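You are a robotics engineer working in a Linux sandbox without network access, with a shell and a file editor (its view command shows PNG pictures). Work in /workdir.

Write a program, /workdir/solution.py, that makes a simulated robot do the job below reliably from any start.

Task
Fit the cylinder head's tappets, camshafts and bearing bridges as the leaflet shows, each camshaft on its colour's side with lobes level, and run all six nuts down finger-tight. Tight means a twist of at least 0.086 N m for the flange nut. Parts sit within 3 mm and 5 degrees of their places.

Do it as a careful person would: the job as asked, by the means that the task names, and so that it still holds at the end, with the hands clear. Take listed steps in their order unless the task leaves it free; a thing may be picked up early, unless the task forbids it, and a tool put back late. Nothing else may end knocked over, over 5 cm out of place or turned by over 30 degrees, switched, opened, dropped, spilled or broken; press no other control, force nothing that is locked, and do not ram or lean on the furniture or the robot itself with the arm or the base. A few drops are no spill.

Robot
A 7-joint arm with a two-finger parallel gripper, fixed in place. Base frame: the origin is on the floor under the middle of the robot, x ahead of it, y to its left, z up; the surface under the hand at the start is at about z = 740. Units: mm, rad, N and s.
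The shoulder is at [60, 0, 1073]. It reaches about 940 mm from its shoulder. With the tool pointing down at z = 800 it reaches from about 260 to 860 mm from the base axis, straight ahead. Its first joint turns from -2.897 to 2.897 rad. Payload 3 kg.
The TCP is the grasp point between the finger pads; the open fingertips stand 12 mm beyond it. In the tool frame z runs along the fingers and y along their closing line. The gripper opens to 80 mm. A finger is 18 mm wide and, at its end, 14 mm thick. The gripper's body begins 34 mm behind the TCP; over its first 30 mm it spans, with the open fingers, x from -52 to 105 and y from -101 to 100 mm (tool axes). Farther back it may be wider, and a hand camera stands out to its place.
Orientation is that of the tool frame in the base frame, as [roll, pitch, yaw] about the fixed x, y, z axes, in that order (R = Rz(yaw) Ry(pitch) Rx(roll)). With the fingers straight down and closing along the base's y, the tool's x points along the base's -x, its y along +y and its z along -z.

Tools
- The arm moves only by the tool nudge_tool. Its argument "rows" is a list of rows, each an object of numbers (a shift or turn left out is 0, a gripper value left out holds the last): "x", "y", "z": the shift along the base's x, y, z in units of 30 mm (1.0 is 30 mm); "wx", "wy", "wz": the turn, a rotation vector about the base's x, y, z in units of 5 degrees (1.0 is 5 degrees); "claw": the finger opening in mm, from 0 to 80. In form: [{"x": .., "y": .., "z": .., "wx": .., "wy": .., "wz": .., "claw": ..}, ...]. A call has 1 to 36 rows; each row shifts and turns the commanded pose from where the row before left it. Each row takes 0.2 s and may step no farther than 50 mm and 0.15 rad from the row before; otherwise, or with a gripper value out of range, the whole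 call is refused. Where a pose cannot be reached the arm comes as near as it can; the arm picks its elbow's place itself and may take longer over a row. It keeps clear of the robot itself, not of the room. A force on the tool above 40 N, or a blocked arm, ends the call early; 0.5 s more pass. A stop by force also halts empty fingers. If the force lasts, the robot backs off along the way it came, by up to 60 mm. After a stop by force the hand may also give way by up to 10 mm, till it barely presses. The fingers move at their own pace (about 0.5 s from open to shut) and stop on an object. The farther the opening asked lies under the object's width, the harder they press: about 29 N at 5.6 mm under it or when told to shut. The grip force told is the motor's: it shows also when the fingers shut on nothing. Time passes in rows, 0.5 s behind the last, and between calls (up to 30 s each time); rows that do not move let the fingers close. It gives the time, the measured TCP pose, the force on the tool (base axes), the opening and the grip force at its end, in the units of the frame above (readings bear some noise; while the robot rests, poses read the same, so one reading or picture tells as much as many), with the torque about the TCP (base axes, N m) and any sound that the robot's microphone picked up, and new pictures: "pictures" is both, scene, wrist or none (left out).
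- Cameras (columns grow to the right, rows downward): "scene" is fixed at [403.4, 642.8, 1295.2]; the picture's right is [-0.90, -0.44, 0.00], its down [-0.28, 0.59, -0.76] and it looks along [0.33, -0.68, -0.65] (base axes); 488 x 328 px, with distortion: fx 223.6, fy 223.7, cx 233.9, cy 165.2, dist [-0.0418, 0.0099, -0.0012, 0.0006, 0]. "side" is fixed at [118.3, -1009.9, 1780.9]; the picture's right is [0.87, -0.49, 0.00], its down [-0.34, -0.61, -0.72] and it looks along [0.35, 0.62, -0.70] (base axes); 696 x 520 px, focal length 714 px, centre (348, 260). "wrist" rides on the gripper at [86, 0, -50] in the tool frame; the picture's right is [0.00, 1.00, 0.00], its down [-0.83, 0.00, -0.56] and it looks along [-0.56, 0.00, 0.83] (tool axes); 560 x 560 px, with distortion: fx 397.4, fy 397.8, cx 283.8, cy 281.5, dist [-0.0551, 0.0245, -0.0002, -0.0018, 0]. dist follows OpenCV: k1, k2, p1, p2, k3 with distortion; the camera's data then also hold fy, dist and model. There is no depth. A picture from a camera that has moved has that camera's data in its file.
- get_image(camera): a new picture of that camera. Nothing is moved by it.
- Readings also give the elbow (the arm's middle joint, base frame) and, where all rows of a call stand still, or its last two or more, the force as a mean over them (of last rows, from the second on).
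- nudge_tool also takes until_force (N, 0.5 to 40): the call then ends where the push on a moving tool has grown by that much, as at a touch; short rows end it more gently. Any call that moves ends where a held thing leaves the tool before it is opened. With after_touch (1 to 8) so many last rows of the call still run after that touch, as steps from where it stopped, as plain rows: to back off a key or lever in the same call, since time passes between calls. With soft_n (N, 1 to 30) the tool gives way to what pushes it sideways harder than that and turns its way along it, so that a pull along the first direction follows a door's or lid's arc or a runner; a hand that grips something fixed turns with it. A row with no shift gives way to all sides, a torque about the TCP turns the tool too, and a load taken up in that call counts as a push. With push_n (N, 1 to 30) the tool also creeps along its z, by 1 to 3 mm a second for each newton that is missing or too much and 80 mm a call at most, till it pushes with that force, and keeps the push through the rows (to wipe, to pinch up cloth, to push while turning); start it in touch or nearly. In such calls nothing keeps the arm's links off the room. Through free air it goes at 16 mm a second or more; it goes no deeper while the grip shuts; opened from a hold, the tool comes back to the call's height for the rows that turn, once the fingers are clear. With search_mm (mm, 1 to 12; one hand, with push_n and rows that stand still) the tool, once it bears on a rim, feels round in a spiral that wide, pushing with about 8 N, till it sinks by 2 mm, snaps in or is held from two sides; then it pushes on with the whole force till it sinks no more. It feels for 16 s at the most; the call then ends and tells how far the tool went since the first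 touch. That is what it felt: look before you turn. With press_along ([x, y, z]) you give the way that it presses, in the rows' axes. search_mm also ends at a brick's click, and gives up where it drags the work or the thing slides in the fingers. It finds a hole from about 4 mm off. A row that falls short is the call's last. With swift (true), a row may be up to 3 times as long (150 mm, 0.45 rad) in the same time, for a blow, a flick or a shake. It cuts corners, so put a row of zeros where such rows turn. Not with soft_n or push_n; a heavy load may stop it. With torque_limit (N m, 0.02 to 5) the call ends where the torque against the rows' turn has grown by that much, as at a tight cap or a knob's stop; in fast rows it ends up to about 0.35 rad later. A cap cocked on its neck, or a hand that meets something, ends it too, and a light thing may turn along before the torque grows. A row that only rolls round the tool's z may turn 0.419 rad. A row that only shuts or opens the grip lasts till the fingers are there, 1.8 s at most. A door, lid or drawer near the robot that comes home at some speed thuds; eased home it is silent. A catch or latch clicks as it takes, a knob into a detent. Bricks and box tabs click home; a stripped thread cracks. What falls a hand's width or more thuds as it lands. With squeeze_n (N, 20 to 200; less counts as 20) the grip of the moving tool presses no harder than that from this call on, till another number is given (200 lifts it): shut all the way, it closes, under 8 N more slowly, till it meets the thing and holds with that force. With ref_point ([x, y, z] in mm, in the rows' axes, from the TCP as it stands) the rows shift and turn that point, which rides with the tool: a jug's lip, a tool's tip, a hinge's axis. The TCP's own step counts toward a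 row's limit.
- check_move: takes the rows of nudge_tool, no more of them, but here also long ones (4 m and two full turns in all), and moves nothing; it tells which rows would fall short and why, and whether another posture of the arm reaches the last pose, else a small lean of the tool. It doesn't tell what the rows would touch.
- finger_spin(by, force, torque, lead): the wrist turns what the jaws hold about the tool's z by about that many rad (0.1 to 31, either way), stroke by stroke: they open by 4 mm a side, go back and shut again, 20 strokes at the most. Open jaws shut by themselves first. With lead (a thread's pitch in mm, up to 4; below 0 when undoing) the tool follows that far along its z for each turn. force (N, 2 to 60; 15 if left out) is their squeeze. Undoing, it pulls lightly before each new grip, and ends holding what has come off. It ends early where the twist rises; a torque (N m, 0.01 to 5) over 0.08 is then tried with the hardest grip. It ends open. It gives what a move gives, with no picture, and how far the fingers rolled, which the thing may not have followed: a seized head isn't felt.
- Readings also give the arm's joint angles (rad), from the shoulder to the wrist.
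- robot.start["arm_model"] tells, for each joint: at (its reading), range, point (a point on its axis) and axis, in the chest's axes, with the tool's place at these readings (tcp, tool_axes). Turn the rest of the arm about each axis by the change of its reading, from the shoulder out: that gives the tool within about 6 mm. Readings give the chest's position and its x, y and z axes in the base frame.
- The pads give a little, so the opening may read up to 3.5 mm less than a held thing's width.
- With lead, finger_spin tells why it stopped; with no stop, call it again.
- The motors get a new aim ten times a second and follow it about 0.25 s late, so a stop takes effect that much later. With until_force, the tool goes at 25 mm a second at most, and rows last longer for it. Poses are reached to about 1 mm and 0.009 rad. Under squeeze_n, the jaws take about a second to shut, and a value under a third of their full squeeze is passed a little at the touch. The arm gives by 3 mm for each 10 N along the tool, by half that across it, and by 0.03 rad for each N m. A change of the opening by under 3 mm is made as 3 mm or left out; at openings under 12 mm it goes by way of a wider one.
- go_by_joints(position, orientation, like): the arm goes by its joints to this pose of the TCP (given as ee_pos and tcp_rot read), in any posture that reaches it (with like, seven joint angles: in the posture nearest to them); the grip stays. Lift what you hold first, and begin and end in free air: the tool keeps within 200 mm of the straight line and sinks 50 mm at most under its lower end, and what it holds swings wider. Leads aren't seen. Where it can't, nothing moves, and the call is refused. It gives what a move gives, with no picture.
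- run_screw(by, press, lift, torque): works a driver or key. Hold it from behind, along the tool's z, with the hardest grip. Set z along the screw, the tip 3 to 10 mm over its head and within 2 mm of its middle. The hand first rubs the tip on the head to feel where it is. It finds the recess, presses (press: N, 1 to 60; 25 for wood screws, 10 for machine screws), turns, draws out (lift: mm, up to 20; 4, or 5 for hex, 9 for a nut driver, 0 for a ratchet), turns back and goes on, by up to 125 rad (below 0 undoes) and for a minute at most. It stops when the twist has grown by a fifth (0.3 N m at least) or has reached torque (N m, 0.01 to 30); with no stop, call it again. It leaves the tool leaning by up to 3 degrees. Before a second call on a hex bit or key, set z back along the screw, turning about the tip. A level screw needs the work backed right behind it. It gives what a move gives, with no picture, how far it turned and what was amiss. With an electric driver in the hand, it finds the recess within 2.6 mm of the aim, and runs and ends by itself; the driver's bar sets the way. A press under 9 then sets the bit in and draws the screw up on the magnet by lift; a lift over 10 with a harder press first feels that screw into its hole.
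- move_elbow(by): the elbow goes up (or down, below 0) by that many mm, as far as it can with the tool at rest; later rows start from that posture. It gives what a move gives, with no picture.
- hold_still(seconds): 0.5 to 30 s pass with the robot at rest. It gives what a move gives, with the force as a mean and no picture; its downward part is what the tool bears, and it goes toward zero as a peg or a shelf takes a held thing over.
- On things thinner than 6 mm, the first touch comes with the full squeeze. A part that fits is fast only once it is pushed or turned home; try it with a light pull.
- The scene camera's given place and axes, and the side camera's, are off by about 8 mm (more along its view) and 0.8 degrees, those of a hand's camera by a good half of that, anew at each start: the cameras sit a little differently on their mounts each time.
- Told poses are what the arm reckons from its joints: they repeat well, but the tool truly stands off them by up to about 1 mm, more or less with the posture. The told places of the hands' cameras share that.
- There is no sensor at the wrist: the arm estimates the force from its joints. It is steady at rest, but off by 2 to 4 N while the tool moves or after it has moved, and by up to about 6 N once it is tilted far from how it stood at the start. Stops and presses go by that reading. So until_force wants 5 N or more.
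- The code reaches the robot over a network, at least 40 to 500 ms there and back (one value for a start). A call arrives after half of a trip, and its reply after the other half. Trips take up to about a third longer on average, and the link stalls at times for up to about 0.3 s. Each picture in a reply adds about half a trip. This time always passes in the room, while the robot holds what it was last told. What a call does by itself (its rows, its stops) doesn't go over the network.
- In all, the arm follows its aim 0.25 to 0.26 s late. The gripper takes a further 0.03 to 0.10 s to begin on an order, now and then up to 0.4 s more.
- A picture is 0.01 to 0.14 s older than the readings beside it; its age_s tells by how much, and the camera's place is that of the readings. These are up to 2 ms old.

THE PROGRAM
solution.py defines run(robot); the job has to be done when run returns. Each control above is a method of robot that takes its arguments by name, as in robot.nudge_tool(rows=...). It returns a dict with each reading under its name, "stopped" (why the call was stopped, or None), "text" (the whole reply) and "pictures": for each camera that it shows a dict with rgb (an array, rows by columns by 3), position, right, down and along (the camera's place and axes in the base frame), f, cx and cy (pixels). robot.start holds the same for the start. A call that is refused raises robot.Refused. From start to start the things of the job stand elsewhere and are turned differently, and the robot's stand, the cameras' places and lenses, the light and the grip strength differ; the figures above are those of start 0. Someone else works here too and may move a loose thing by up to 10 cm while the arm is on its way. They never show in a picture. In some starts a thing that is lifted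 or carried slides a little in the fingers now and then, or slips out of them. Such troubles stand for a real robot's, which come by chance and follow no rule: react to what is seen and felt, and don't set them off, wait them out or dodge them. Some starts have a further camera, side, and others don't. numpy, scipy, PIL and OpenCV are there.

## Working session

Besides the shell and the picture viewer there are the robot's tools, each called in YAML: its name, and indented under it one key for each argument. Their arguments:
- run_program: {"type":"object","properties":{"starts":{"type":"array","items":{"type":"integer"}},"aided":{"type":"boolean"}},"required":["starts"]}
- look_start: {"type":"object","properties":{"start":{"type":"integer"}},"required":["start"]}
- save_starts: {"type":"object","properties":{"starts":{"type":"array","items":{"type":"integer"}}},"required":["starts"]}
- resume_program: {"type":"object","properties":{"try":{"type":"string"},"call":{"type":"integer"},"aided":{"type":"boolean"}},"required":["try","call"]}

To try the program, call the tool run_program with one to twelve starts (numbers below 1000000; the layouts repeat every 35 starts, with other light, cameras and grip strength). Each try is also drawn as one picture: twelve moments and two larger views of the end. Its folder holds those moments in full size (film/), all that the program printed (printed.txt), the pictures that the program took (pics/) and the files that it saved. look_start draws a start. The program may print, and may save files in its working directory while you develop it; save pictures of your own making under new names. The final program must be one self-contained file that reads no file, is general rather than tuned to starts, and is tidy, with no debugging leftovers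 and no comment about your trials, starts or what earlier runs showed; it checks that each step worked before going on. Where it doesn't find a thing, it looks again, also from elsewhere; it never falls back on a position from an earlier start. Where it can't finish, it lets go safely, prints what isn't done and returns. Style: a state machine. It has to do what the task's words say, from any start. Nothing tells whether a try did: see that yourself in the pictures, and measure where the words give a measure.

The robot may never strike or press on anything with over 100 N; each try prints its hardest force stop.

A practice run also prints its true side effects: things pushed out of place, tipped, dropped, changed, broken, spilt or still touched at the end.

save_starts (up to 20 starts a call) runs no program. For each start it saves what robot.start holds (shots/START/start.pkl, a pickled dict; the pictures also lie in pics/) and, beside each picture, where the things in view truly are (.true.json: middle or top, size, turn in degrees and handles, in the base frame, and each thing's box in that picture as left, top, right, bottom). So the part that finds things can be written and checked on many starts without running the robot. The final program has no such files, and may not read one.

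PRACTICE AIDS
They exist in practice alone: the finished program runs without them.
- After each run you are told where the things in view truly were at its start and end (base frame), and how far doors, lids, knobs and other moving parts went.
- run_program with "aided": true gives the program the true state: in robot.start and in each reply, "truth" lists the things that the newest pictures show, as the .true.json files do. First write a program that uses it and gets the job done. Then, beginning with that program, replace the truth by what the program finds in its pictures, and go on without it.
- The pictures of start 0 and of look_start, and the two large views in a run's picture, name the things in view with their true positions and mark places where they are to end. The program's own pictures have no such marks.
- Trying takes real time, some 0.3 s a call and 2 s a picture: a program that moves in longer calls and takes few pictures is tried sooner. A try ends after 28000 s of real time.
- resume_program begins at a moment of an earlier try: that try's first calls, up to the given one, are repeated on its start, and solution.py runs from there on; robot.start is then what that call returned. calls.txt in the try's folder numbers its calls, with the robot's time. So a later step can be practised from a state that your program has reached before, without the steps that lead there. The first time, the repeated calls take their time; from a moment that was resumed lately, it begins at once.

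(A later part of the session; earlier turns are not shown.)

```bash
cd /workdir && cat src/a_geometry.py src/b_shapes.py
```

```text
"""Fits a cylinder head's tappets, camshafts, bearing bridges and nuts.

Units are mm, rad, N and s. Poses are 4 x 4 matrices. In the head's frame x runs along the
camshafts away from the sprockets, y towards the inlet side and z up from the deck.
"""
from contextlib import suppress
from dataclasses import dataclass, field
from enum import Enum, auto
from functools import cache
from itertools import islice, product

import cv2
import numpy as np
from numpy.linalg import inv, norm
from scipy import ndimage, optimize, signal
from scipy.spatial import ConvexHull
from scipy.spatial.transform import Rotation

X, Y, Z = np.eye(3)
DEG = np.pi / 180
TABLE = 740.0
DECK = TABLE + 100


# ---------------------------------------------------------------- geometry

def unit(v):
    return v / (norm(v, axis=-1, keepdims=True) + 1e-12)


def wrap(angle, period=2 * np.pi):
    return (angle + period / 2) % period - period / 2


def heading(v):
    return np.arctan2(v[1], v[0])


def shift(x=0.0, y=0.0, z=0.0):
    pose = np.eye(4)
    pose[:3, 3] = x, y, z
    return pose


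def turn(vector, about=(0, 0, 0)):
    """The rotation by a rotation vector about a point."""
    pose = np.eye(4)
    pose[:3, :3] = Rotation.from_rotvec(vector).as_matrix()
    pose[:3, 3] = about - pose[:3, :3] @ about
    return pose


def turn_of(pose):
    return Rotation.from_matrix(pose[:3, :3]).as_rotvec()


def at(pose):
    return pose[:3, 3]


def alike(pose, other, distance, angle):
    return norm(at(pose) - at(other)) < distance and norm(turn_of(pose @ inv(other))) < angle


def carried(pose, points):
    return np.asarray(points, float) @ pose[:3, :3].T + at(pose)


def frame(position, x_axis, y_axis, z_axis):
    axes = Rotation.from_matrix(np.array([x_axis, y_axis, z_axis], float).T)
    return shift(*position) @ turn(axes.as_rotvec())


def flat(x, y, z, yaw):
    return shift(x, y, z) @ turn(yaw * Z)


def ring(radius, x=0.0, y=0.0, corners=48):
    angles = np.arange(corners) * 2 * np.pi / corners
    return np.c_[x + radius * np.cos(angles), y + radius * np.sin(angles)]


def oblong(x0, x1, y0, y1):
    return np.array([[x0, y0], [x1, y0], [x1, y1], [x0, y1]], float)


def hull(*outlines):
    points = np.concatenate(outlines)
    return points[ConvexHull(points).vertices]


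def lifted(outline, z):
    return np.c_[outline, np.full(len(outline), float(z))]


def trace(corners, pitch, closed=True):
    """Points with their tangents along a polyline, as an array of n x 2 x 3."""
    corners = np.r_[corners, corners[:1]] if closed else np.asarray(corners)
    sides = np.diff(corners, axis=0)
    ends = np.cumsum(norm(sides, axis=1))
    count = max(2, int(ends[-1] / pitch))
    runs = (np.arange(count) + 0.5) * ends[-1] / count
    side = np.searchsorted(ends, runs)
    tangents = unit(sides[side])
    return np.stack([corners[side + 1] - tangents * (ends[side] - runs)[:, None], tangents], 1)


def traced_in(pose, curve):
    return np.stack([carried(pose, curve[:, 0]), curve[:, 1] @ pose[:3, :3].T], 1)


class Prism:
    """A convex outline (anticlockwise) drawn out from z0 to z1 of its own frame."""

    def __init__(self, outline, z0, z1, pose=np.eye(4)):
        self.outline, self.z0, self.z1, self.pose = outline, z0, z1, pose
        self.corners = carried(pose, np.r_[lifted(outline, z0), lifted(outline, z1)])
        self.inverse = inv(pose)
        self.faces = self.outward(outline)
        coarse = outline[::1 + len(outline) // 25]
        sides = self.outward(coarse)
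        self.normals = np.r_[lifted(sides, 0), [Z, -Z]]
        self.offsets = np.r_[(sides * coarse).sum(1), z1, -z0]

    @staticmethod
    def outward(outline):
        sides = np.roll(outline, -1, 0) - outline
        return unit(np.c_[sides[:, 1], -sides[:, 0]])

    def rim(self, z, pitch):
        return traced_in(self.pose, trace(lifted(self.outline, z), pitch))

    def flanks(self, eye, pitch):
        """The lines along the prism that bound it as seen from the eye."""
        facing = (self.faces * (carried(self.inverse, eye)[:2] - self.outline)).sum(1) > 0
        lines = [trace([[*corner, self.z0 + 0.7], [*corner, self.z1 - 0.7]], pitch, False)
                 for corner in self.outline[facing != np.roll(facing, 1)]]
        return [traced_in(self.pose, line) for line in lines]

    def hides(self, points, eye, grown=-0.2):
        points, eye = carried(self.inverse, points), carried(self.inverse, eye)
        room = self.offsets + grown - points @ self.normals.T
        rate = (eye - points) @ self.normals.T
        rate[np.abs(rate) < 1e-9] = 1e-9
        enters = np.where(rate < 0, room / rate, 0).max(1)
        leaves = np.where(rate > 0, room / rate, 1).min(1)
        return leaves > np.maximum(enters, 0)


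def block(x0, x1, y0, y1, z0, z1):
    return Prism(oblong(x0, x1, y0, y1), z0, z1)


def corners_of(solids, pose):
    return [carried(pose, solid.corners) for solid in solids]


def skin(solids, pitch):
    """Points all over the surfaces of solids."""
    points = []
    for solid in solids:
        rim = np.r_[trace(lifted(solid.outline, 0), pitch)[:, 0, :2], solid.outline[::1 + len(solid.outline) // 9]]
        layers = [lifted(rim, z) for z in np.linspace(solid.z0, solid.z1, 2 + int((solid.z1 - solid.z0) / pitch))]
        grid = np.mgrid[tuple(slice(low, high, pitch) for low, high in zip(rim.min(0), rim.max(0)))].reshape(2, -1).T
        inside = grid[np.all(grid @ solid.normals[:-2, :2].T < solid.offsets[:-2], 1)]
        points.append(carried(solid.pose, np.concatenate(layers + [lifted(inside, solid.z0), lifted(inside, solid.z1)])))
    return np.concatenate(points)


# ---------------------------------------------------------------- the things' shapes

class Shape:
    """A thing's solids, the edges that show on it and spots of known tint, in its own frame.

    `rounds` are solids whose flanks show. `sides` are (normal, curves) pairs that replace the curves if they face the eye.
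    """

    def __init__(self, name, solids, curves, rounds=(), spots=None, pitch=2.0, sides=()):
        self.name, self.solids, self.rounds, self.pitch, self.sides = name, solids, rounds, pitch, sides
        self.curves = np.concatenate(curves)
        self.spots = spots or {}
        self.corners = np.concatenate([solid.corners for solid in solids])
        self.radius = norm(self.corners, axis=1).max()
        self.skin = skin(solids, 8)

    def hides(self, points, eye, grown=-0.2):
        return np.any([solid.hides(points, eye, grown) for solid in self.solids], 0)

    def edges(self, eye):
        flanks = [line for solid in self.rounds for line in solid.flanks(eye, self.pitch)]
        sides = [curve for normal, curves in self.sides if normal @ unit(eye) > 0.6 for curve in curves]
        edges = np.concatenate((sides or [self.curves]) + flanks)
        return edges[~self.hides(edges[:, 0], eye)]


@dataclass(eq=False)
class Stance:
    """A way in which a shape may come to lie: its pose over its support, and spots of known tint on and round it."""
    shape: Shape
    pose: np.ndarray
    yaws: range
    spots: dict


def circle(radius, z, pitch, x=0.0, y=0.0):
    return trace(lifted(ring(radius, x, y), z), pitch)


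def dots(radius, z, x=0.0, y=0.0):
    return lifted(ring(radius, x, y, 10), z)


def lattice(xs, ys, zs):
    return np.array(list(product(xs, ys, zs)), float)


WALLS = (-100, 0, 100)
WALL_TOP = 24
BORES = (-69, -31, 31, 69)
SIDES = {'blue': 40, 'red': -40}
STUDS = (-69, 69)
STUD_TOP = 55.5
BUCKET = {'blue': 16.0, 'red': 14.0}
ALONG_X, ALONG_Y = frame((0, 0, 0), Y, Z, X), frame((0, 0, 0), Z, X, Y)


def head_shape():
    studs = [Prism(ring(3.95, x, y), WALL_TOP, STUD_TOP) for x in WALLS for y in STUDS]
    walls = [block(x - 9, x + 9, y0, y1, 0, WALL_TOP)
             for x in WALLS for y0, y1 in ((-81, -51), (-29, 29), (51, 81))]
    saddles = [block(x - 9, x + 9, -51, 51, 0, 13) for x in WALLS]
    body = [block(-111, 111, -85, 85, -100, -1.2), block(109, 135, -14, 14, -58, -29),
            block(-100, 100, -92, 92, -80, -25), block(-112, 112, -88, 88, -100, -78),
            block(-110, -72, -116, 116, -100, -90), block(72, 110, -116, 116, -100, -90)]
    curves = [wall.rim(WALL_TOP, 7) for wall in walls]
    curves += [circle(11.2, 0, 4, x) for x in (-50, 50)]
    spots = {'dark': []}
    for colour, y in SIDES.items():
        curves += [circle(BUCKET[colour] + 0.5, -1.1, 4, x, y) for x in BORES]
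        spots['dark'] += [dots(8, 0, x, y) for x in BORES]
        label = np.sign(y) * 73.45
        curves += [trace(lifted(oblong(x - 34, x + 34, label - 7.5, label + 7.5), 0.3), 6) for x in (-50, 50)]
        spots[colour] = [np.array([[x, label + dy, 0] for x in (-78, -72, -28, -22, 22, 28, 72, 78)
                                   for dy in (-4, 4)])]
    return Shape('head', studs + walls + saddles + body, curves, studs, spots, 4)


def tappet_shape(colour):
    radius = BUCKET[colour]
    body = Prism(ring(radius), -13, 13)
    curves = [circle(6, 13.3, 1.5), circle(radius - 2.7, 13.3, 1.8)] + [circle(radius, z, 3) for z in (-1.7, 1.3)]
    curves += [circle(radius - 0.15, z, 3) for z in (-12.85, 12.85)]
    spots = {colour: [dots(3.5, 13.3)], 'grey': [dots(radius - 4.8, 13.3)]}
    return Shape(colour + ' tappet', [body], curves, [body], spots, 3)


def camshaft_shape(colour):
    def length(outline, x0, x1):
        return Prism(outline, x0, x1, ALONG_X)

    shaft = length(ring(11), -111.3, 112.5)
    collar, hub = length(ring(16), -88.6, -85), length(ring(16), -128, -111.3)
    sprocket = length(ring(28.5), -132, -127)
    lobes = [length(hull(ring(15), ring(7, np.sign(x) * 16, 0, 24)), x - 6, x + 6) for x in BORES]
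    curves = [solid.rim(end, 4) for solid in lobes + [collar] for end in (solid.z0, solid.z1)]
    curves += [hub.rim(hub.z1, 4), shaft.rim(shaft.z1, 4)]
    curves += [traced_in(ALONG_X, circle(11.1, x, 4)) for x in (-58, -42, 42, 58)]
    spots = {colour: [carried(ALONG_X, dots(11.2, x)) for x in (-54, -50, -46, 46, 50, 54)]}
    return Shape(colour + ' camshaft', [shaft, collar, hub, sprocket] + lobes, curves,
                 [shaft, hub] + lobes, spots, 3.5)


def bridge_shape():
    body = Prism(hull(ring(9, 0, -71, 32), ring(9, 0, 71, 32)), -11, 11)
    top, base = ([body.rim(z, 3)] + [circle(4.6, z, 1.2, 0, y) for y in STUDS] for z in (11, -11))
    base[0] = base[0][np.abs(np.abs(base[0][:, 0, 1]) - SIDES['blue']) > 11.2]
    notches = [ring(11.2, y, -11, 24)[12::-1] for y in sorted(SIDES.values())]
    base += [trace([(-9, *lip), (9, *lip)], 0.8, False) for notch in notches for lip in notch[::12]]
    sides = [(Z, top), (-Z, base)]
    profile = np.concatenate([[(-80, 11), (-80, -11)], *notches, [(80, -11), (80, 11)]])
    for side in (-1, 1):
        lines = [np.c_[side * 9.0 * (np.abs(line[:, 0]) < 75), line] for line in [profile] + notches]
        sides.append((side * X, [trace(line, 2, False) for line in lines]))
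    spots = {'grey': [lattice((-5, 5), range(-60, 61, 10), [11])]}
    return Shape('bridge', [body], top, (), spots, sides=sides)


def band_shape():
    """One of the two coloured bands of a camshaft."""
    shaft = Prism(ring(11), -13, 13, ALONG_Y)
    return Shape('band', [shaft], [traced_in(ALONG_Y, circle(11.1, y, 2)) for y in (-8, 8)], [shaft])


def eye_shape():
    """One of the two ends of a bridge, round its hole."""
    end = np.r_[[(-9, 14)], ring(9, 0, -2, 16)[8:], [(9, -2), (9, 14)]]
    curves = [trace(lifted(end, 11), 2, False), circle(4.6, 11, 1.5)]
    return Shape('eye', [Prism(end, -11, 11)], curves)


def butt_shape():
    """One of the two ends of a bridge that lies on its side."""
    end = np.roll(oblong(-11, 11, -11, 18), 1, 0)
    return Shape('butt', [Prism(end, -9, 9)], [trace(lifted(end, 9), 2, False)])


def nut_shape():
    hexagon, flange = Prism(ring(7.55, corners=6), -4.5, 6), Prism(ring(8.45), -6, -4.5)
    curves = [hexagon.rim(6, 1.2), circle(4.25, 6, 1.5), flange.rim(-6, 1.5)]
    spots = {'dark': [dots(5.5, 6), dots(2, 6)], 'wood': [dots(15, -6)]}
    return Shape('nut', [hexagon, flange], curves, [hexagon], spots, 1.5)


def hand_shape(opening):
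    half = opening / 2
    fingers = [Prism(hull(oblong(s * half, s * (half + 14), -9, 12), oblong(s * (half + 8), s * (half + 27), -40, -34)),
                     -9.5, 9.5, ALONG_X) for s in (-1, 1)]
    body = [Prism(hull(oblong(-40, -34, -21, 21), oblong(-105, -85, -32, 32)), -102, 102, ALONG_Y),
            Prism(hull([(-51, 96), (-68, 121), (-93, 104), (-76, 78)]), -22, 22, ALONG_Y),
            Prism(hull([(-68, 90), (-82, 96), (-114, 35), (-98, 30)]), -8, 8, ALONG_Y), block(-53, -28, -22, 22, -92, -44)]
    wrist = [Prism(hull(ring(46, corners=12), oblong(-38, 38, -118, 0)), -160, -104), Prism(ring(52, corners=12), -270, -160)]
    return fingers, body, wrist


HEAD, BRIDGE, NUT = head_shape(), bridge_shape(), nut_shape()
BAND, EYE, BUTT = band_shape(), eye_shape(), butt_shape()
TAPPETS = {colour: tappet_shape(colour) for colour in SIDES}
CAMSHAFTS = {colour: camshaft_shape(colour) for colour in SIDES}
HEAD_BULK = block(-110, 110, -88, 88, -100, WALL_TOP + 2).corners
RACK = [block(-114, 112, -26, 26, -42, -30)] + [block(x - 8, x + 8, -26, 26, -42, -1) for x in (-101, 100)]
```

```bash
cd /workdir && cat src/c_vision.py; cat dev/hooks.py; cat rep; cat ev
```

```text
# ---------------------------------------------------------------- vision

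MOUNT = frame((86.3, 0, -50.8), Y, (-0.827, 0, -0.5622), (-0.5622, 0, 0.827))
MOUNT_PLAY, HEAD_PLAY = (5, 5, 5, 0.01, 0.01, 0.01), (8, 8, 2, 0, 0, 0.05)
CLOSING_IN = (5, 4, 3, 3, 2, 2)    # how far from a shape's edges, in pixels, those of the picture are sought


class View:
    """One picture with its camera; for the hand's camera also the tool's pose and the fingers."""

    def __init__(self, picture, opening=None, correction=np.eye(4)):
        self.rgb = picture['rgb']
        self.tones = cv2.GaussianBlur(np.sqrt(self.rgb.astype(np.float32) + 8) * 16, (0, 0), 0.6)
        self.focal = np.array([picture['f'], picture.get('fy', picture['f'])])
        self.centre = np.array([picture['cx'], picture['cy']])
        self.lens = np.array(picture.get('dist', [0] * 5), float)
        self.told = frame(picture['position'], picture['right'], picture['down'], picture['along'])
        self.camera = self.told @ correction
        self.tool = self.told @ inv(MOUNT)
        self.opening = opening  #dev
        self.fingers = self.silhouette(corners_of(hand_shape(opening)[0], self.tool) if opening is not None else ())

    def project(self, points):
        """Pixels of points, and whether they lie in the picture."""
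        local = (points - at(self.camera)) @ self.camera[:3, :3]
        x, y = (np.clip(local[..., i] / np.maximum(local[..., 2], 1), -1.5, 1.5) for i in (0, 1))
        k1, k2, p1, p2, k3 = self.lens
        r = x * x + y * y
        gain = 1 + r * (k1 + r * (k2 + r * k3))
        pixels = np.stack([x * gain + 2 * p1 * x * y + p2 * (r + 2 * x * x),
                           y * gain + 2 * p2 * x * y + p1 * (r + 2 * y * y)], -1) * self.focal + self.centre
        size = np.array(self.rgb.shape[1::-1])
        return pixels, (local[..., 2] > 10) & np.all((pixels > 3) & (pixels < size - 4), -1)

    def silhouette(self, bodies):
        """A mask of the pixels that show convex bodies, which are given by their corners."""
        mask = np.zeros(self.rgb.shape[:2], np.uint8)
        for corners in bodies:
            outline = cv2.convexHull(self.project(corners)[0].astype(np.int32))
            cv2.fillConvexPoly(mask, outline, 1)
            cv2.polylines(mask, [outline], True, 1, 7)
        return mask

    def blinded(self, pixels, blinds=()):
        """Which pixels show the fingers, or one of the convex bodies `blinds`."""
        return self.sample(self.fingers | self.silhouette(blinds) if blinds else self.fingers, pixels) > 0

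    def shows(self, points, covers=()):
        """Which points are in the picture, and hidden neither by the fingers nor by (shape, pose) covers."""
        pixels, shown = self.project(points)
        shown &= ~self.blinded(pixels)
        for shape, pose in covers:
            if shown.any():
                back = inv(pose)
                shown[shown] = ~shape.hides(carried(back, points[shown]), carried(back, at(self.camera)), 0.3)
        return shown

    @staticmethod
    def sample(image, pixels):
        where = [pixels[..., 1], pixels[..., 0]]
        if image.ndim == 2:
            return ndimage.map_coordinates(image, where, order=0, mode='nearest')
        return np.stack([ndimage.map_coordinates(image[..., i], where, order=1, mode='nearest') for i in range(3)], -1)

    def edge_offsets(self, pixels, normals, reach):
        """Along each normal, the offset in pixels of the likeliest edge within reach, and its contrast."""
        steps = np.arange(-reach - 1, reach + 1.01, 0.5)
        profile = self.sample(self.tones, pixels[:, None] + steps[None, :, None] * normals[:, None])
        slope = norm(profile[:, 2:] - profile[:, :-2], axis=2) / np.sqrt(3)
        peak = (slope[:, 1:-1] >= slope[:, :-2]) & (slope[:, 1:-1] > slope[:, 2:])
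        merit = peak * slope[:, 1:-1] * np.exp(-(steps[2:-2] / reach) ** 2)
        best, rows = merit.argmax(1) + 1, np.arange(len(pixels))
        before, top, after = (slope[rows, best + i] for i in (-1, 0, 1))
        offsets = steps[best + 1] + 0.25 * (before - after) / np.minimum(before - 2 * top + after, -1e-6)
        return offsets, np.where(merit.max(1) > 0, top, 0)


def measure_edges(shape, pose, view, reach, covers):
    """Compares a shape's edges with a picture: points, pixels per mm across them, offsets and contrasts."""
    edges = traced_in(pose, shape.edges(carried(inv(pose), at(view.camera))))
    edges = edges[view.shows(edges[:, 0], covers)]
    points = edges[:, 0]
    pixels = view.project(points)[0]
    jacobian = np.stack([view.project(points + 0.05 * axis)[0] - pixels for axis in (X, Y, Z)], -1) / 0.05
    tangents = unit(np.einsum('nij,nj->ni', jacobian, edges[:, 1]))
    normals = np.c_[-tangents[:, 1], tangents[:, 0]]
    offsets, contrasts = view.edge_offsets(pixels, normals, reach)
    return points, np.einsum('ni,nij->nj', normals, jacobian), offsets, contrasts


def weights_of(offsets, contrasts, reach):
    return (contrasts > 4) * np.minimum(contrasts / 16, 1) / (1 + (offsets / max(0.4, reach / 4)) ** 2)


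def twist_rows(points, gradients, pose):
    """How the edge offsets change with a shift and a turn in the axes of a pose."""
    moments = np.cross(points - at(pose), gradients)
    return np.c_[gradients @ pose[:3, :3], moments @ pose[:3, :3]]


def twisted(twist):
    return shift(*twist[:3]) @ turn(twist[3:])


def fit(shape, pose, views, freedom, reaches, covers=(), pivot=None):
    """Moves a shape onto its edges in the pictures. Returns its pose and the share of its edges that are found.

    `freedom` gives how far each of the three shifts and three turns may be expected to go (0 holds it),
    in the frame `pivot`, which is the shape's own by default.
    """
    freedom, gone = np.asarray(freedom, float), np.zeros(6)
    pivot = pose if pivot is None else pivot
    riding = inv(pivot) @ pose
    found = np.zeros(0)
    for reach in reaches:
        points, gradients, offsets, contrasts = (np.concatenate(column) for column in zip(
            *(measure_edges(shape, pivot @ riding, view, reach, covers) for view in views)))
        rows = twist_rows(points, gradients, pivot) * freedom
        weighted = rows.T * weights_of(offsets, contrasts, reach)
        step = np.linalg.solve(weighted @ rows + 2 * np.eye(6), weighted @ offsets - 2 * gone)
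        gone += step
        pivot = pivot @ twisted(step * freedom)
        slack = 0.5 + 0.15 * norm(gradients, axis=1)
        found = (np.abs(offsets - rows @ step) < slack) * np.clip(contrasts / 4 - 0.7, 0, 1)
    return pivot @ riding, found.sum() / max(len(found), 0.25 * len(shape.curves))


def twists(x=(0,), y=(0,), z=(0,), roll=(0,), pitch=(0,), yaw=(0,)):
    """All combinations of some shifts and of some turns, which are given in degrees."""
    return np.array(list(product(x, y, z, roll, pitch, yaw))) * [1, 1, 1, DEG, DEG, DEG]


def best_fit(shape, pose, views, freedom, starts, covers=(), pivot=None, reluctance=0.004):
    """The best of the fits that begin at a pose displaced by each of the twists `starts`, in the frame `pivot`.

    Each mm of displacement counts against a fit as much as the share `reluctance` of its edges.
    """
    pivot = pose if pivot is None else pivot

    def tried(start, reaches):
        found, quality = fit(shape, start, views, freedom, reaches, covers, start @ inv(pose) @ pivot)
        change = inv(pivot) @ found @ inv(pose) @ pivot
        return quality - reluctance * norm(at(change)) - 0.15 * norm(turn_of(change)[:2]), found, quality

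    rough = sorted((tried(pivot @ twisted(start) @ inv(pivot) @ pose, (7, 5, 3)) for start in starts), key=lambda r: -r[0])
    return max((tried(found, CLOSING_IN) for _, found, _ in rough[:4]), key=lambda r: r[0])[1:]


def reconcile(head, views):
    """Finds the head in each picture by itself. Then shifts it and the camera's mount so that the pictures agree."""
    marks = lifted(oblong(-80, 80, -60, 60), 10)
    yaws = heading(head[:, 0]) + np.arange(-8, 9, 2) * DEG
    sightings = []
    for view in views:
        pose = Plan([view], at(head), 200, 2).seek(HEAD, shift(z=DECK), yaws, 1)[0][1]
        pose = fit(HEAD, pose, [view], (4, 4, 6, 0.01, 0.01, 0.02), (6, 6, 5, 4, 3, 3, 2))[0]
        sightings.append(view.project(carried(pose, marks))[0])

    def misfit(values):
        mount, moved = (values * np.r_[MOUNT_PLAY, HEAD_PLAY]).reshape(2, 6)
        for view in views:
            view.camera = view.told @ twisted(mount)
        shown = [view.project(carried(head @ twisted(moved), marks))[0] for view in views]
        return np.r_[np.ravel(shown) - np.ravel(sightings), 0.5 * values]

    values = optimize.least_squares(misfit, np.zeros(12), loss='soft_l1').x
    misfit(values)
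    return head @ twisted(values[6:] * HEAD_PLAY)


def calibrate(head, marks, views, reaches):
    """Refines the head's pose and the way that the hand camera truly sits on its mount.

    `marks` are (shape, pose) of round things on the bench that serve as further landmarks.
    """
    correction = inv(views[0].told) @ views[0].camera
    poses = [head] + [pose for _, pose in marks]
    freedom = np.r_[MOUNT_PLAY, HEAD_PLAY, np.tile([3, 3, 0.3, 0, 0, 0], len(marks))]
    for reach in reaches:
        matrix, vector = np.eye(len(freedom)), np.zeros(len(freedom))
        vector[:6] = -np.r_[at(correction), turn_of(correction)] / freedom[:6]
        for view in views:
            for i, shape in enumerate([HEAD] + [shape for shape, _ in marks]):
                covers = [(HEAD, poses[0])] if i else []
                points, gradients, offsets, contrasts = measure_edges(shape, poses[i], view, reach, covers)
                rows = np.zeros((len(points), len(freedom)))
                rows[:, :6] = -twist_rows(points, gradients, view.camera)
                rows[:, 6 * i + 6:6 * i + 12] = twist_rows(points, gradients, poses[i])
                rows *= freedom
                weighted = rows.T * weights_of(offsets, contrasts, reach)
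                matrix += weighted @ rows
                vector += weighted @ offsets
        steps = (np.linalg.solve(matrix, vector) * freedom).reshape(-1, 6)
        correction = correction @ twisted(steps[0])
        poses = [pose @ twisted(step) for pose, step in zip(poses, steps[1:])]
        for view in views:
            view.camera = view.told @ correction
    return poses[0], correction


def tints(rgb, ground):
    """How far colours are blue, red, grey, wooden and dark against the ground's brightness, from 0 to 1."""
    r, g, b = np.moveaxis(rgb.astype(np.float32) + 6, -1, 0)
    return {'blue': np.clip(((b - r) / (b + r) - 0.08) / 0.15, 0, 1),
            'red': np.clip(((r - g) / (r + g) - 0.7 * np.abs(g - b) / (g + b) - 0.08) / 0.15, 0, 1),
            'grey': np.clip((0.28 - (r - b) / (r + b)) / 0.12, 0, 1),
            'wood': np.clip(((r - b) / (r + b) - 0.12) / 0.1, 0, 1),
            'dark': np.clip((0.75 - g / (ground + 6)) / 0.3, 0, 1),
            'light': np.clip((g / (ground + 6) - 0.35) / 0.3, 0, 1)}


class Plan:
    """The pictures laid onto a level plane: a grid of edge directions and tints in which shapes are sought."""

    def __init__(self, views, centre, half, step, blinds=()):
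        self.step, self.z = step, centre[2]
        self.origin = np.array(centre[:2]) - half
        self.eye = np.mean([at(view.camera) for view in views], 0)
        run = np.arange(0, 2 * half, step)
        self.points = np.stack(np.broadcast_arrays(
            self.origin[0] + run[:, None], self.origin[1] + run[None, :], self.z), -1)
        self.seen, self.layers = np.zeros(self.points.shape[:2]), {}
        for view in views:
            self.add(view, blinds)
        self.layers = {name: layer / np.maximum(self.seen, 1) for name, layer in self.layers.items()}

    def add(self, view, blinds):
        pixels, shown = view.project(self.points)
        shown &= ~view.blinded(pixels, blinds)
        if shown.sum() < 50:
            return
        pixels = pixels.astype(np.float32)
        spread = np.median(norm(np.diff(pixels, axis=0), axis=-1)[shown[1:]])
        rgb, tones = (cv2.remap(cv2.GaussianBlur(image, (0, 0), 0.3 + 0.35 * spread), pixels, None, cv2.INTER_LINEAR)
                      for image in (view.rgb, view.tones))
        slope = np.gradient(tones, axis=0) + 1j * np.gradient(tones, axis=1)
        energy = ndimage.gaussian_filter((np.abs(slope) ** 2).mean(-1), 0.7)
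        floor = 6 + 4 * np.median(energy[shown])
        ground = ndimage.grey_closing(ndimage.uniform_filter(rgb[..., 1].astype(np.float32), 3), int(36 / self.step))
        layers = tints(rgb, ground)
        layers['edge'] = ndimage.gaussian_filter((slope ** 2).mean(-1), 0.7) / (energy + floor)
        for name, layer in layers.items():
            self.layers[name] = self.layers.get(name, 0) + layer * shown
        self.seen += shown

    def covers(self, point, radius):
        """Whether the pictures show all the plane round a point."""
        cells = np.rint((point[:2] + ring(radius, corners=8) - self.origin) / self.step).astype(int)
        return bool(np.all((cells >= 0) & (cells < len(self.seen))) and self.seen[tuple(cells.T)].all())

    def match(self, shape, pose, sight):
        """How well a shape, posed relative to the plane and seen along `sight`, matches at each cell."""
        size = int((shape.radius + 12) * 1.5 / self.step)

        def stamp(points, values):
            cells = np.rint((points - points[:, 2:] * sight / sight[2])[:, :2] / self.step).astype(int)
            kernel = np.zeros((2 * size + 1,) * 2, type(values.flat[0]))
            np.add.at(kernel, tuple(np.clip(size - cells, 0, 2 * size).T), values / len(values))
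            return kernel

        eye = carried(inv(pose), 1e4 * sight)
        edges = traced_in(pose, shape.edges(eye))
        tangents = edges[:, 1] - edges[:, 1, 2:] * sight / sight[2]
        kernel = stamp(edges[:, 0], -np.exp(-2j * heading(tangents.T)))
        score = signal.fftconvolve(self.layers['edge'], kernel, 'same').real
        for tint, spots in shape.spots.items():
            spots = np.concatenate(spots)
            spots = carried(pose, spots[~shape.hides(spots, eye)])
            if len(spots):
                kernel = stamp(spots, np.full(len(spots), 0.7 / len(shape.spots)))
                score = score + signal.fftconvolve(self.layers[tint], kernel, 'same')
        return score

    def match_at(self, stance, yaw, places):
        """How well a shape in a stance matches at places off the plane. The plan has to be of one picture."""
        def behind(layer, points):
            x, y, z = (origins[:, i, None] + points[:, i].astype(np.float32) for i in range(3))
            scale = np.float32((self.z - self.eye[2]) / self.step) / np.minimum(z, -1)
            rows, columns = (np.clip(run * scale + np.float32(start), 0, len(self.seen) - 1).astype(np.int32)
                             for run, start in zip((x, y), (self.eye[:2] - self.origin) / self.step + 0.5))
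            return self.layers[layer][rows, columns]

        origins, sight = (places - self.eye).astype(np.float32), self.eye - places.mean(0)
        pose = turn(yaw * Z) @ stance.pose
        edges = traced_in(pose, stance.shape.edges(carried(inv(pose), sight)))
        tangents = edges[:, 1] - edges[:, 1, 2:] * sight / sight[2]
        lines = (behind('edge', edges[:, 0]) @ -np.exp(-2j * heading(tangents.T))).real / max(1, len(edges))
        return lines + np.prod([behind(tint, carried(turn(yaw * Z), spots)).mean(1) for tint, spots in stance.spots.items()], 0)

    def seek(self, shape, rest, yaws, count, sight=Z):
        """The best matching poses of a shape with their scores. `rest` is its pose over the origin."""
        if not self.layers:
            return []
        scores = np.array([self.match(shape, flat(0, 0, -self.z, yaw) @ rest, sight).astype(np.float32) for yaw in yaws])
        best = scores.max(0)
        peaks = np.argwhere(best == ndimage.maximum_filter(best, int(14 / self.step)))
        peaks = peaks[np.argsort(-best[tuple(peaks.T)])[:count]]
        return [(best[i, j], flat(*self.points[i, j, :2], 0, yaws[scores[:, i, j].argmax()]) @ rest) for i, j in peaks]


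def sweep(stances, places, views, step, covers):
    """Tries small shapes in each of their stances and yaws at many places. Yields the best (score, pose) pairs of each."""
    tiles = np.unique(places // 100, axis=0, return_inverse=True)[1].ravel()
    batches, seen = [], np.zeros(len(places))
    for view in views:
        shown = view.shows(places + 12 * Z, covers)
        if shown.any():
            middle = places[shown].mean(0)
            plan = Plan([view], middle, 40 + min(400, 1.3 * np.abs(places[shown] - middle).max()), step)
            batches += [(plan, shown & (tiles == tile)) for tile in np.unique(tiles[shown]) if plan.layers]
            seen += shown
    for stance in stances:
        for yaw in np.array(stance.yaws) * DEG:
            scores = np.zeros(len(places))
            for plan, chosen in batches:
                scores[chosen] += plan.match_at(stance, yaw, places[chosen]) / (seen[chosen] + 0.3)
            for _ in range(5):
                place, score = places[scores.argmax()], scores.max()
                scores[norm(places - place, axis=1) < 14] = 0
                if score > 0.3:
                    yield score, flat(*place, yaw) @ stance.pose


def other_things(views, head):
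    """The leaflet and whatever else stands behind the head, as solids in the head's frame: where no wood shows."""
    grid = np.moveaxis(np.mgrid[-750:750:6, 120:520:6], 0, -1).astype(float)
    points = carried(head, np.concatenate([grid, np.full_like(grid[..., :1], -98)], -1))
    warmths = []
    for view in views:
        r, g, b = np.moveaxis(cv2.GaussianBlur(view.rgb, (0, 0), 1.5).astype(np.float32) + 3, -1, 0)
        warmths.append((r - b) / (r + b) * (r < 1.7 * g))
    wood = np.percentile(warmths, 70)
    seen, bare = np.zeros((2,) + grid.shape[:2], bool)
    for view, warmth in zip(views, warmths):
        pixels, shown = view.project(points)
        shown &= ~view.blinded(pixels, [carried(head, HEAD_BULK)])
        wooden = cv2.morphologyEx((warmth > 0.75 * wood).astype(np.uint8), cv2.MORPH_OPEN, np.ones((13, 13)))
        bare |= shown & (view.sample(wooden, pixels) > 0)
        seen |= shown
    labels, count = ndimage.label(ndimage.binary_opening(seen & ~bare, np.ones((9, 9))))
    solids = []
    for mask in (labels == label for label in range(1, count + 1)):
        front = np.array([grid[i, mask[i].argmax()] for i in np.flatnonzero(mask.any(1))])
        if np.ptp(front[:, 0]) < 250 or np.median(front[:, 1]) > 380:
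            solids.append(Prism(hull(grid[mask]), -100, 40))
            continue
        gap = len(front) // 3
        slope = np.median((front[gap:, 1] - front[:-gap, 1]) / (front[gap:, 0] - front[:-gap, 0]))
        foot = flat(0, np.median(front[:, 1] - slope * front[:, 0]) - 9, -100, np.arctan(slope))
        along = carried(inv(foot), lifted(front, -100))
        along = along[np.abs(along[:, 1]) < 30, 0]
        solids += [Prism(oblong(along.min() - 8, along.max() + 8, height * np.tan(30 * DEG), 260), 0, height + 18, foot)
                   for height in range(0, 270, 18)]
    return solids




import pickle, time as _time
np.set_printoptions(precision=1, suppress=True, linewidth=250)
_clock = [0.0]
def watch(robot):
    for name in ('nudge_tool', 'finger_spin', 'hold_still', 'go_by_joints'):
        def wrapped(f=getattr(robot, name), **k):
            r = f(**k); _clock[0] = r.get('time', _clock[0])
            if r.get('stopped') and 'as much as was asked' not in r['stopped']: note('STOP', r['stopped'][:160], r['ee_pos'], r['force'])
            if 'heard' in r['text'] or 'sound' in r['text']: note('SOUND', [l for l in r['text'].split('\n') if 'heard' in l or 'sound' in l])
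            return r
        try: setattr(robot, name, wrapped)
        except Exception as e: print('no wrap', e)
    def image(f=robot.get_image, **k):
        r = f(**k); _truth[0] = r.get('truth'); return r
    robot.get_image = image
_truth = [None]
def six(p): return str(at(p).round(1)) + str((turn_of(p) / DEG).round(1))
def note(*a):
    with open('notes.txt', 'a') as f: print(f'{_clock[0]:.0f}', *[f'{x:.2f}' if isinstance(x, (float, np.floating)) else x for x in a], file=f)
_kept = [0]
def keep(tag, view, items, **extra):
    d = dict(tag=tag, t=_clock[0], jpg=cv2.imencode('.jpg', view.rgb[..., ::-1], [1, 97, cv2.IMWRITE_JPEG_SAMPLING_FACTOR, cv2.IMWRITE_JPEG_SAMPLING_FACTOR_444])[1].tobytes(), focal=view.focal, centre=view.centre, lens=view.lens, told=view.told, camera=view.camera,
             truth=getattr(view, 'truth', None), opening=view.opening, items=[(it[0].name, it[1]) for it in items], **extra)
    with open('log.pkl', 'ab') as f: pickle.dump(d, f)
    note('  #', _kept[0], tag); _kept[0] += 1
def snapshot(job, kind, spot):
    b = job.bench
    return dict(head=b.head, kind=kind.name, spot=spot, filled=[s.filled for s in b.seats], racks={k.name: p for k, p in b.racks.items()},
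                loose=[(p.kind.name, p.pose, p.score, p.fallen) for p in b.loose], aim=job.arm.aim)
def inventory(bench, leads=None):
    for kind in KINDS:
        ps = [p for p in bench.loose if p.kind is kind]
        if (ps or bench.wanted(kind)) and (leads is None or len(ps) != bench.wanted(kind)): note('  have', kind.name, bench.wanted(kind), ' '.join(f'{at(inv(bench.head) @ p.pose)[:2].round()}{p.score:.2f}' for p in ps))
    if leads is not None: note('  leads', ' | '.join(f'q{p.quality:.2f} s{p.score:.2f} {at(inv(bench.head) @ p.pose).round()} t{np.arccos(p.pose[2, 2]) / DEG:.0f}' for p in leads))
_look = Job.look
def _look2(self):
    v = _look(self); v.truth = _truth[0]; return v
Job.look = _look2
def tilts():
    return ' '.join(f"{t['name'][0]}{t['tilt']}" for t in _truth[0] or () if 'camshaft' in t['name'] and t['centre'][2] > 850)
#!/bin/bash
# rep batch: one summary per run
for r in /workdir/runs/$1_*; do n=$(basename $r)
echo "== $n nd=$(grep -c 'Not done' $r/printed.txt) cam $(grep 'verify .*camshaft' $r/notes.txt | tail -2 | sed -E 's/.*\]\[ *([-0-9.]+) .*/\1/' | tr '\n' ' ') nutz $(grep 'verify nut' $r/notes.txt | sed -E 's/.*nut (q[0-9.]+) \[ *[-0-9.]+ +[-0-9.]+ +([-0-9.]+) *\].*/\2/' | tr '\n' ' ') $(grep -v 'Not done' $r/printed.txt | tail -1 | cut -c1-100)"
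/workdir/ev $n 0 99999 ${2:-100} | grep -vE "leads *$|move (nut|bridge).*(aside|drag) c" | head -${3:-12}; grep -E " (search|level|undo) " $r/notes.txt | grep -v '#' | cut -c1-60 | head -4; done
#!/bin/bash
# ev run from to width: only the troubles
awk -v a=${2:-0} -v b=${3:-99999} '$1>=a && $1<=b' /workdir/runs/$1/notes.txt | grep -E "LOST|MISSED|leads|examined|aside|GIVEUP|== SEARCH|== PUT_BACK|limit|undo|no way" | sed 's/  */ /g; s/\[ /[/g; s/\. / /g; s/\.\]/]/g' | awk '/no way/{if(w++)next} !/no way/{w=0} {print}' | sed -E 's/(leads|examined)( [^|]*\|[^|]*)\|.*/\1\2/' | cut -c1-${4:-130}
```

```bash
cd /workdir && ./n 032_start20 3080 3260 170 | grep -v '#' | head -60; python3 - <<'E'
import pickle
s=pickle.load(open('/workdir/shots/0/start.pkl','rb')) if __import__('os').path.exists('/workdir/shots/0/start.pkl') else None
print(s['arm_model']['range'] if s else None)
E
```

```text
3089 examined q0.88 s3.33 [242.2 -41.7 -94.1] t180 | q0.35 s1.32 [269.3 -12.9 -93.4] t99 | q0.35 s1.20 [255. -19.7 -95.3] t100
3104 head q0.48 [0.1 0.3 -0.4][0. 0. -0.]
3104 verify blue camshaft q0.77 [-0.9 -0.1 0.2][0.5 -0.1 0.1] 
3106 head q0.50 [0.1 0.1 -0.2][0. 0. -0.]
3106 verify red camshaft q0.79 [0.1 -0.1 -0.6][0.1 0.2 -0. ] 
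3106 move nut [242.2 -41.7 -94. ] aside c17.9 [29.1 -28. -0. ] -> aside 90 [280. -70. -85.8] [0. 49. -0.]
3112 peek q0.93 [-0.6 -0.4 0.4][0.3 -0.6 0.7]
3116 down 0.00 [-1.1 0.8 0.1][-0.1 0.1 0.1]
3117 settled [-0.1 -0.3 -0.1][-0.1 0.1 0.1]
3118 grip 14.80 45.30
3120 held nut q0.99 [-0.6 -0.1 0.6][0.1 1.1 -0.2] w 14.80
3125 held nut q0.97 [0.9 -0.2 -0.7][0.1 2.6 -0.3] w 14.80
3129 set down [-0.3 0.5 1.4][-0. 0.2 -0.2] [-2.6, -0.3, -0.5]
3145 squared [-0.33, -0.353, -0.007, 2.135, -0.007, 1.358, -0.77]
3154 examined q0.54 s2.40 [282.7 -69.6 -92.7] t92
3154 move nut [282.7 -69.6 -92.6] aside c7.4 [-91.6 -28. -0. ] -> aside 0 [280. -70. -90.9] [0. 49. -0.]
3165 peek q0.46 [0.4 -0.2 -0.5][-0.1 0.1 0. ]
3168 STOP stopped in row 4: the arm was blocked (hand on something outside); the commanded pose is now the measured one [455.5, -130.2, 787.4] [-2.9, 0.7, 1.0]
3170 STOP stopped in row 3: the arm was blocked (hand on something outside); the commanded pose is now the measured one [458.4, -130.4, 787.0] [-3.4, 0.7, 2.0]
3170 down 30.82 [-16.7 2.2 -25.8][-0.7 0.2 0.6]
3171 MISSED nut [283.3 -69.7 -93. ]
3173 no way False [456.1 -157.5 985.3] [-90. 24. 0.] 395.96 -1.98 [0.599, 0.562, -0.679, 2.142, 2.869, -0.572, -1.319]
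3173 no way False [468.3 -154.2 985.3] [-60. 24. 0.] 441.28 -1.47 [0.599, 0.562, -0.679, 2.142, 2.869, -0.572, -1.319]
3173 no way False [456.1 -125.2 986.5] [-90. 16. 0.] 369.19 -2.05 [0.599, 0.562, -0.679, 2.142, 2.869, -0.572, -1.319]
3173 no way False [454. -125.5 986.5] [-75. 16. -0.] 381.90 -1.79 [0.599, 0.562, -0.679, 2.142, 2.869, -0.572, -1.319]
3173 no way False [452.1 -126.3 986.5] [-60. 16. -0.] 392.55 -1.52 [0.599, 0.562, -0.679, 2.142, 2.869, -0.572, -1.319]
3173 no way False [456.1 -189.2 979.7] [-90. 32. 0.] 426.48 -1.91 [0.599, 0.562, -0.679, 2.142, 2.869, -0.572, -1.319]
3173 no way False [477.2 -121. 985.3] [30. 24. -0.] 432.15 0.02 [0.599, 0.562, -0.679, 2.142, 2.869, -0.572, -1.319]
3173 no way False [473.3 -116. 985.3] [45. 24. 0.] 409.44 0.27 [0.599, 0.562, -0.679, 2.142, 2.869, -0.572, -1.319]
3173 no way False [468.3 -112.1 985.3] [60. 24. 0.] 382.79 0.53 [0.599, 0.562, -0.679, 2.142, 2.869, -0.572, -1.319]
3173 no way False [479.6 -139.4 985.3] [-15. 24. 0.] 466.40 -0.73 [0.599, 0.562, -0.679, 2.142, 2.869, -0.572, -1.319]
3173 no way False [448.4 -135.2 986.5] [15. 16. 0.] 397.03 -0.19 [0.599, 0.562, -0.679, 2.142, 2.869, -0.572, -1.319]
3173 no way False [477.2 -145.3 985.3] [-30. 24. 0.] 464.62 -0.97 [0.599, 0.562, -0.679, 2.142, 2.869, -0.572, -1.319]
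3173 no way False [444. -112.1 985.3] [120. 24. -0.] 270.73 1.59 [0.599, 0.562, -0.679, 2.142, 2.869, -0.572, -1.319]
3173 no way False [461.7 -138.8 986.5] [135. 16. 0.] 303.17 1.90 [0.599, 0.562, -0.679, 2.142, 2.869, -0.572, -1.319]
3173 no way False [463. -137.1 986.5] [150. 16. -0.] 298.61 2.16 [0.599, 0.562, -0.679, 2.142, 2.869, -0.572, -1.319]
3173 no way False [460.1 -140.1 986.5] [120. 16. -0.] 311.05 1.65 [0.599, 0.562, -0.679, 2.142, 2.869, -0.572, -1.319]
3173 no way False [462.4 -109.7 985.3] [75. 24. 0.] 353.68 0.79 [0.599, 0.562, -0.679, 2.142, 2.869, -0.572, -1.319]
3173 no way False [468.3 -112.1 985.3] [60. 24. 0.] 382.79 0.53 [0.599, 0.562, -0.679, 2.142, 2.869, -0.572, -1.319]
3173 have bridge 0 [78. -524.]1.13 [-351. 34.]1.15 [-240. 422.]1.14 [88. 239.]1.11
3173 have blue tappet 0 [0. 103.]2.75
3173 have nut 5 [178. -69.]1.37 [211. -197.]1.37 [222. -156.]1.36 [162. -171.]1.34
3173 leads q0.54 s2.40 [283. -70. -93.] t99
3173 no way False [456.1 -144.4 835.3] [-90. 4. 0.] 340.09 -2.01 [0.599, 0.562, -0.679, 2.142, 2.869, -0.572, -1.319]
3173 no way False [456.1 -113.5 898.1] [-90. 4. 0.] 330.00 -2.08 [0.599, 0.562, -0.679, 2.142, 2.869, -0.572, -1.319]
3173 no way False [451. -114.2 898.1] [-75. 4. 0.] 328.98 -1.81 [0.599, 0.562, -0.679, 2.142, 2.869, -0.572, -1.319]
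3173 no way False [453.2 -144. 835.3] [-105. 4. 0.] 333.72 -2.27 [0.599, 0.562, -0.679, 2.142, 2.869, -0.572, -1.319]
3173 no way False [446.3 -116.2 898.1] [-60. 4. 0.] 328.14 -1.54 [0.599, 0.562, -0.679, 2.142, 2.869, -0.572, -1.319]
3173 no way False [443. -84.3 961. ] [-75. 4. 0.] 325.96 -1.88 [0.599, 0.562, -0.679, 2.142, 2.869, -0.572, -1.319]
3173 no way False [465.9 -127.5 835.3] [30. 4. 0.] 348.52 0.04 [0.599, 0.562, -0.679, 2.142, 2.869, -0.572, -1.319]
3173 no way False [464.1 -125.2 835.3] [45. 4. 0.] 343.20 0.30 [0.599, 0.562, -0.679, 2.142, 2.869, -0.572, -1.319]
3173 no way False [439.1 -143. 898.1] [30. 4. 0.] 328.51 0.10 [0.599, 0.562, -0.679, 2.142, 2.869, -0.572, -1.319]
3173 no way False [437.1 -138.2 898.1] [15. 4. -0.] 327.79 -0.17 [0.599, 0.562, -0.679, 2.142, 2.869, -0.572, -1.319]
3173 no way False [467. -136.1 835.3] [-15. 4. 0.] 356.70 -0.72 [0.599, 0.562, -0.679, 2.142, 2.869, -0.572, -1.319]
3173 no way False [459. -122.3 835.3] [75. 4. -0.] 330.59 0.82 [0.599, 0.562, -0.679, 2.142, 2.869, -0.572, -1.319]
3173 no way False [448.1 -125.2 835.3] [135. 4. -0.] 309.41 1.88 [0.599, 0.562, -0.679, 2.142, 2.869, -0.572, -1.319]
3173 no way False [450.5 -123.4 835.3] [120. 4. 0.] 313.16 1.62 [0.599, 0.562, -0.679, 2.142, 2.869, -0.572, -1.319]
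3173 no way False [453.2 -122.3 835.3] [105. 4. -0.] 318.19 1.35 [0.599, 0.562, -0.679, 2.142, 2.869, -0.572, -1.319]
3173 no way False [465.9 -150.2 898.1] [120. 4. 0.] 335.03 1.66 [0.599, 0.562, -0.679, 2.142, 2.869, -0.572, -1.319]
3173 no way False [491.8 -168.9 961. ] [135. 4. -0.] 373.40 1.94 [0.599, 0.562, -0.679, 2.142, 2.869, -0.572, -1.319]
[[-2.86234, 2.86234], [-1.72788, 1.72788], [-2.86234, 2.86234], [0.10472, 3.03687], [-2.86234, 2.86234], [-0.57596, 3.12414], [-3.64774, 2.07694]]
```

```bash
cd /workdir && ls dev | tr '\n' ' '; ls shots | wc -l; sed -n 1,40p dev/t_plan.py; python3 - <<'E'
import json,glob,numpy as np
f=glob.glob('/workdir/shots/0/**/*.true.json',recursive=True)
print(f)
d=json.load(open(f[0]))
print(type(d), (d if isinstance(d,list) else d.get('things',d))[:2] if True else '')
E
```

```text
base0.py collect.py core.py ed.py fithead.py fitnut.py fitparts.py handview.py heads0.pkl hooks.py lay.pkl log67.pkl logs.py mk_resume.py mont.py ortho.py par13.pkl replay.py t_bias.py t_boss.py t_cal.py t_cal2.py t_cr.py t_det.py t_det2.py t_foc.py t_hand.py t_head.py t_ins.py t_lay.py t_leaf.py t_ledge.py t_lens.py t_lobe.py t_lv.py t_map.py t_mv.py t_nv.py t_plan.py t_rim.py t_roll.py t_sp.py t_st.py t_str.py t_stuck.py t_sw.py t_ud.py t_vp.py t_x.py t_z.py tr.py tri.py v.py vis0.py x_cam.py x_drop.py x_drop2.py x_esc.py x_near.py x_res.py x_tip.py 35
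from core import *
H,TR=pickle.load(open('dev/lay.pkl','rb'))
class R: pass
def build(s):
    r=R(); r.start=pickle.load(open(f'shots/{s}/start.pkl','rb')); arm=Arm(r)
    yaw=heading(H[s][:,0]); loc=carried(turn(-yaw*Z),at(H[s])); loc[:2]=np.round(loc[:2]/25)*25; loc[2]=840; head=flat(*carried(turn(yaw*Z),loc),yaw)
    b=Bench(arm,head)
    for t in TR[s]:
        n=t['name']; k=TAPPET_KINDS['blue' if 'wide' in n else 'red'] if 'tappet' in n else CAMSHAFT_KINDS[n.split()[0]] if 'cam' in n else BRIDGE_KIND if 'bridge' in n else NUT_KIND
        p=flat(*t['centre'][:2],740+k.rest,t['yaw']*DEG)@shift(12 if 'cam' in n else 0); b.loose.append(Part(k,p))
        if 'cam' in n: b.racks[k]=p
    return b
if __name__=='__main__':
  for s in map(int,sys.argv[1:]):
    b=build(s); out=[]; t=time.time()
    for it in range(30):
        op=[x for x in b.seats if not x.filled]
        if not op: break
        seats=[x for x in op if x.step==op[0].step]; parts=[p for p in b.loose if any(p.kind is x.kind for x in seats)]
        m=b.best_move(seats) if parts else None
        if m is None:
            if parts: out.append(f'STUCK {parts[0].kind.name} {[carried(inv(b.head),at(p.pose))[:2].round() for p in parts]}')
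            for x in seats: x.filled=True
            b.loose=[p for p in b.loose if p not in parts]; continue
        a=np.array(attitude(m.pick))/DEG
        if m.cost>14: out.append(f"{m.part.kind.name}{carried(inv(b.head),at(m.part.pose))[:2].round()} c{m.cost:.1f} p{a[1]:.0f} r{a[2]:.0f} y{at(m.grasp.tool)[1]:.0f} "+('' if m.seat else 'ASIDE '+m.grasp.use))
        k=m.part.kind
        if 'cam' in k.name and (m.cost>3 or not m.grasp.bulge): out.append(f'CAM c{m.cost:.1f} b{m.grasp.bulge:.1f} r{a[2]:.0f}')
        ov=shift(z=k.peek)@m.pick
        if b.arm.route(ov,b.terrain(),hand_points(round(k.to_take(m.grasp)))) is None: out.append(f'NOWAY pick {k.name} {b.arm.stretch(ov):.0f}')
        lo=min(b.arm.stretch(ov),b.arm.stretch(shift(z=k.peek)@m.place))
        if lo<215: out.append(f'low {k.name} {lo:.0f}')
        b.arm.aim=shift(z=k.peek-15)@m.pick; b.loose.remove(m.part)
        if m.grasp.use not in('drag','push') and b.arm.route(shift(z=k.entry+7 if m.seat else 20)@m.place,b.terrain(),np.r_[hand_points(round(k.width+m.grasp.bulge)),carried(m.held,k.shape.skin)]) is None: out.append(f'NOWAY place {k.name}')
        if m.seat: m.seat.filled=True
        else: m.part.pose=m.place@m.held; b.loose.append(m.part)
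        b.arm.aim=shift(z=k.peek)@m.place
    if out: print(s,round(time.time()-t),'; '.join(out)[:420],flush=True)
['/workdir/shots/0/pics/000_wrist.true.json', '/workdir/shots/0/pics/000_side.true.json', '/workdir/shots/0/pics/000_scene.true.json']
<class 'dict'> [{'name': 'blue inlet camshaft', 'centre': [601.0, -407.0, 781.0], 'size': [249.0, 57.0, 57.0], 'yaw': -78.0, 'tilt': 0, 'foot_top_z': [753.0, 810.0]}, {'name': 'wide bucket tappet', 'centre': [521.0, 308.0, 753.0], 'size': [32.0, 32.0, 26.0], 'yaw': -87.0, 'tilt': 0, 'foot_top_z': [740.0, 766.0], 'box': [266, 240, 295, 275]}]
```

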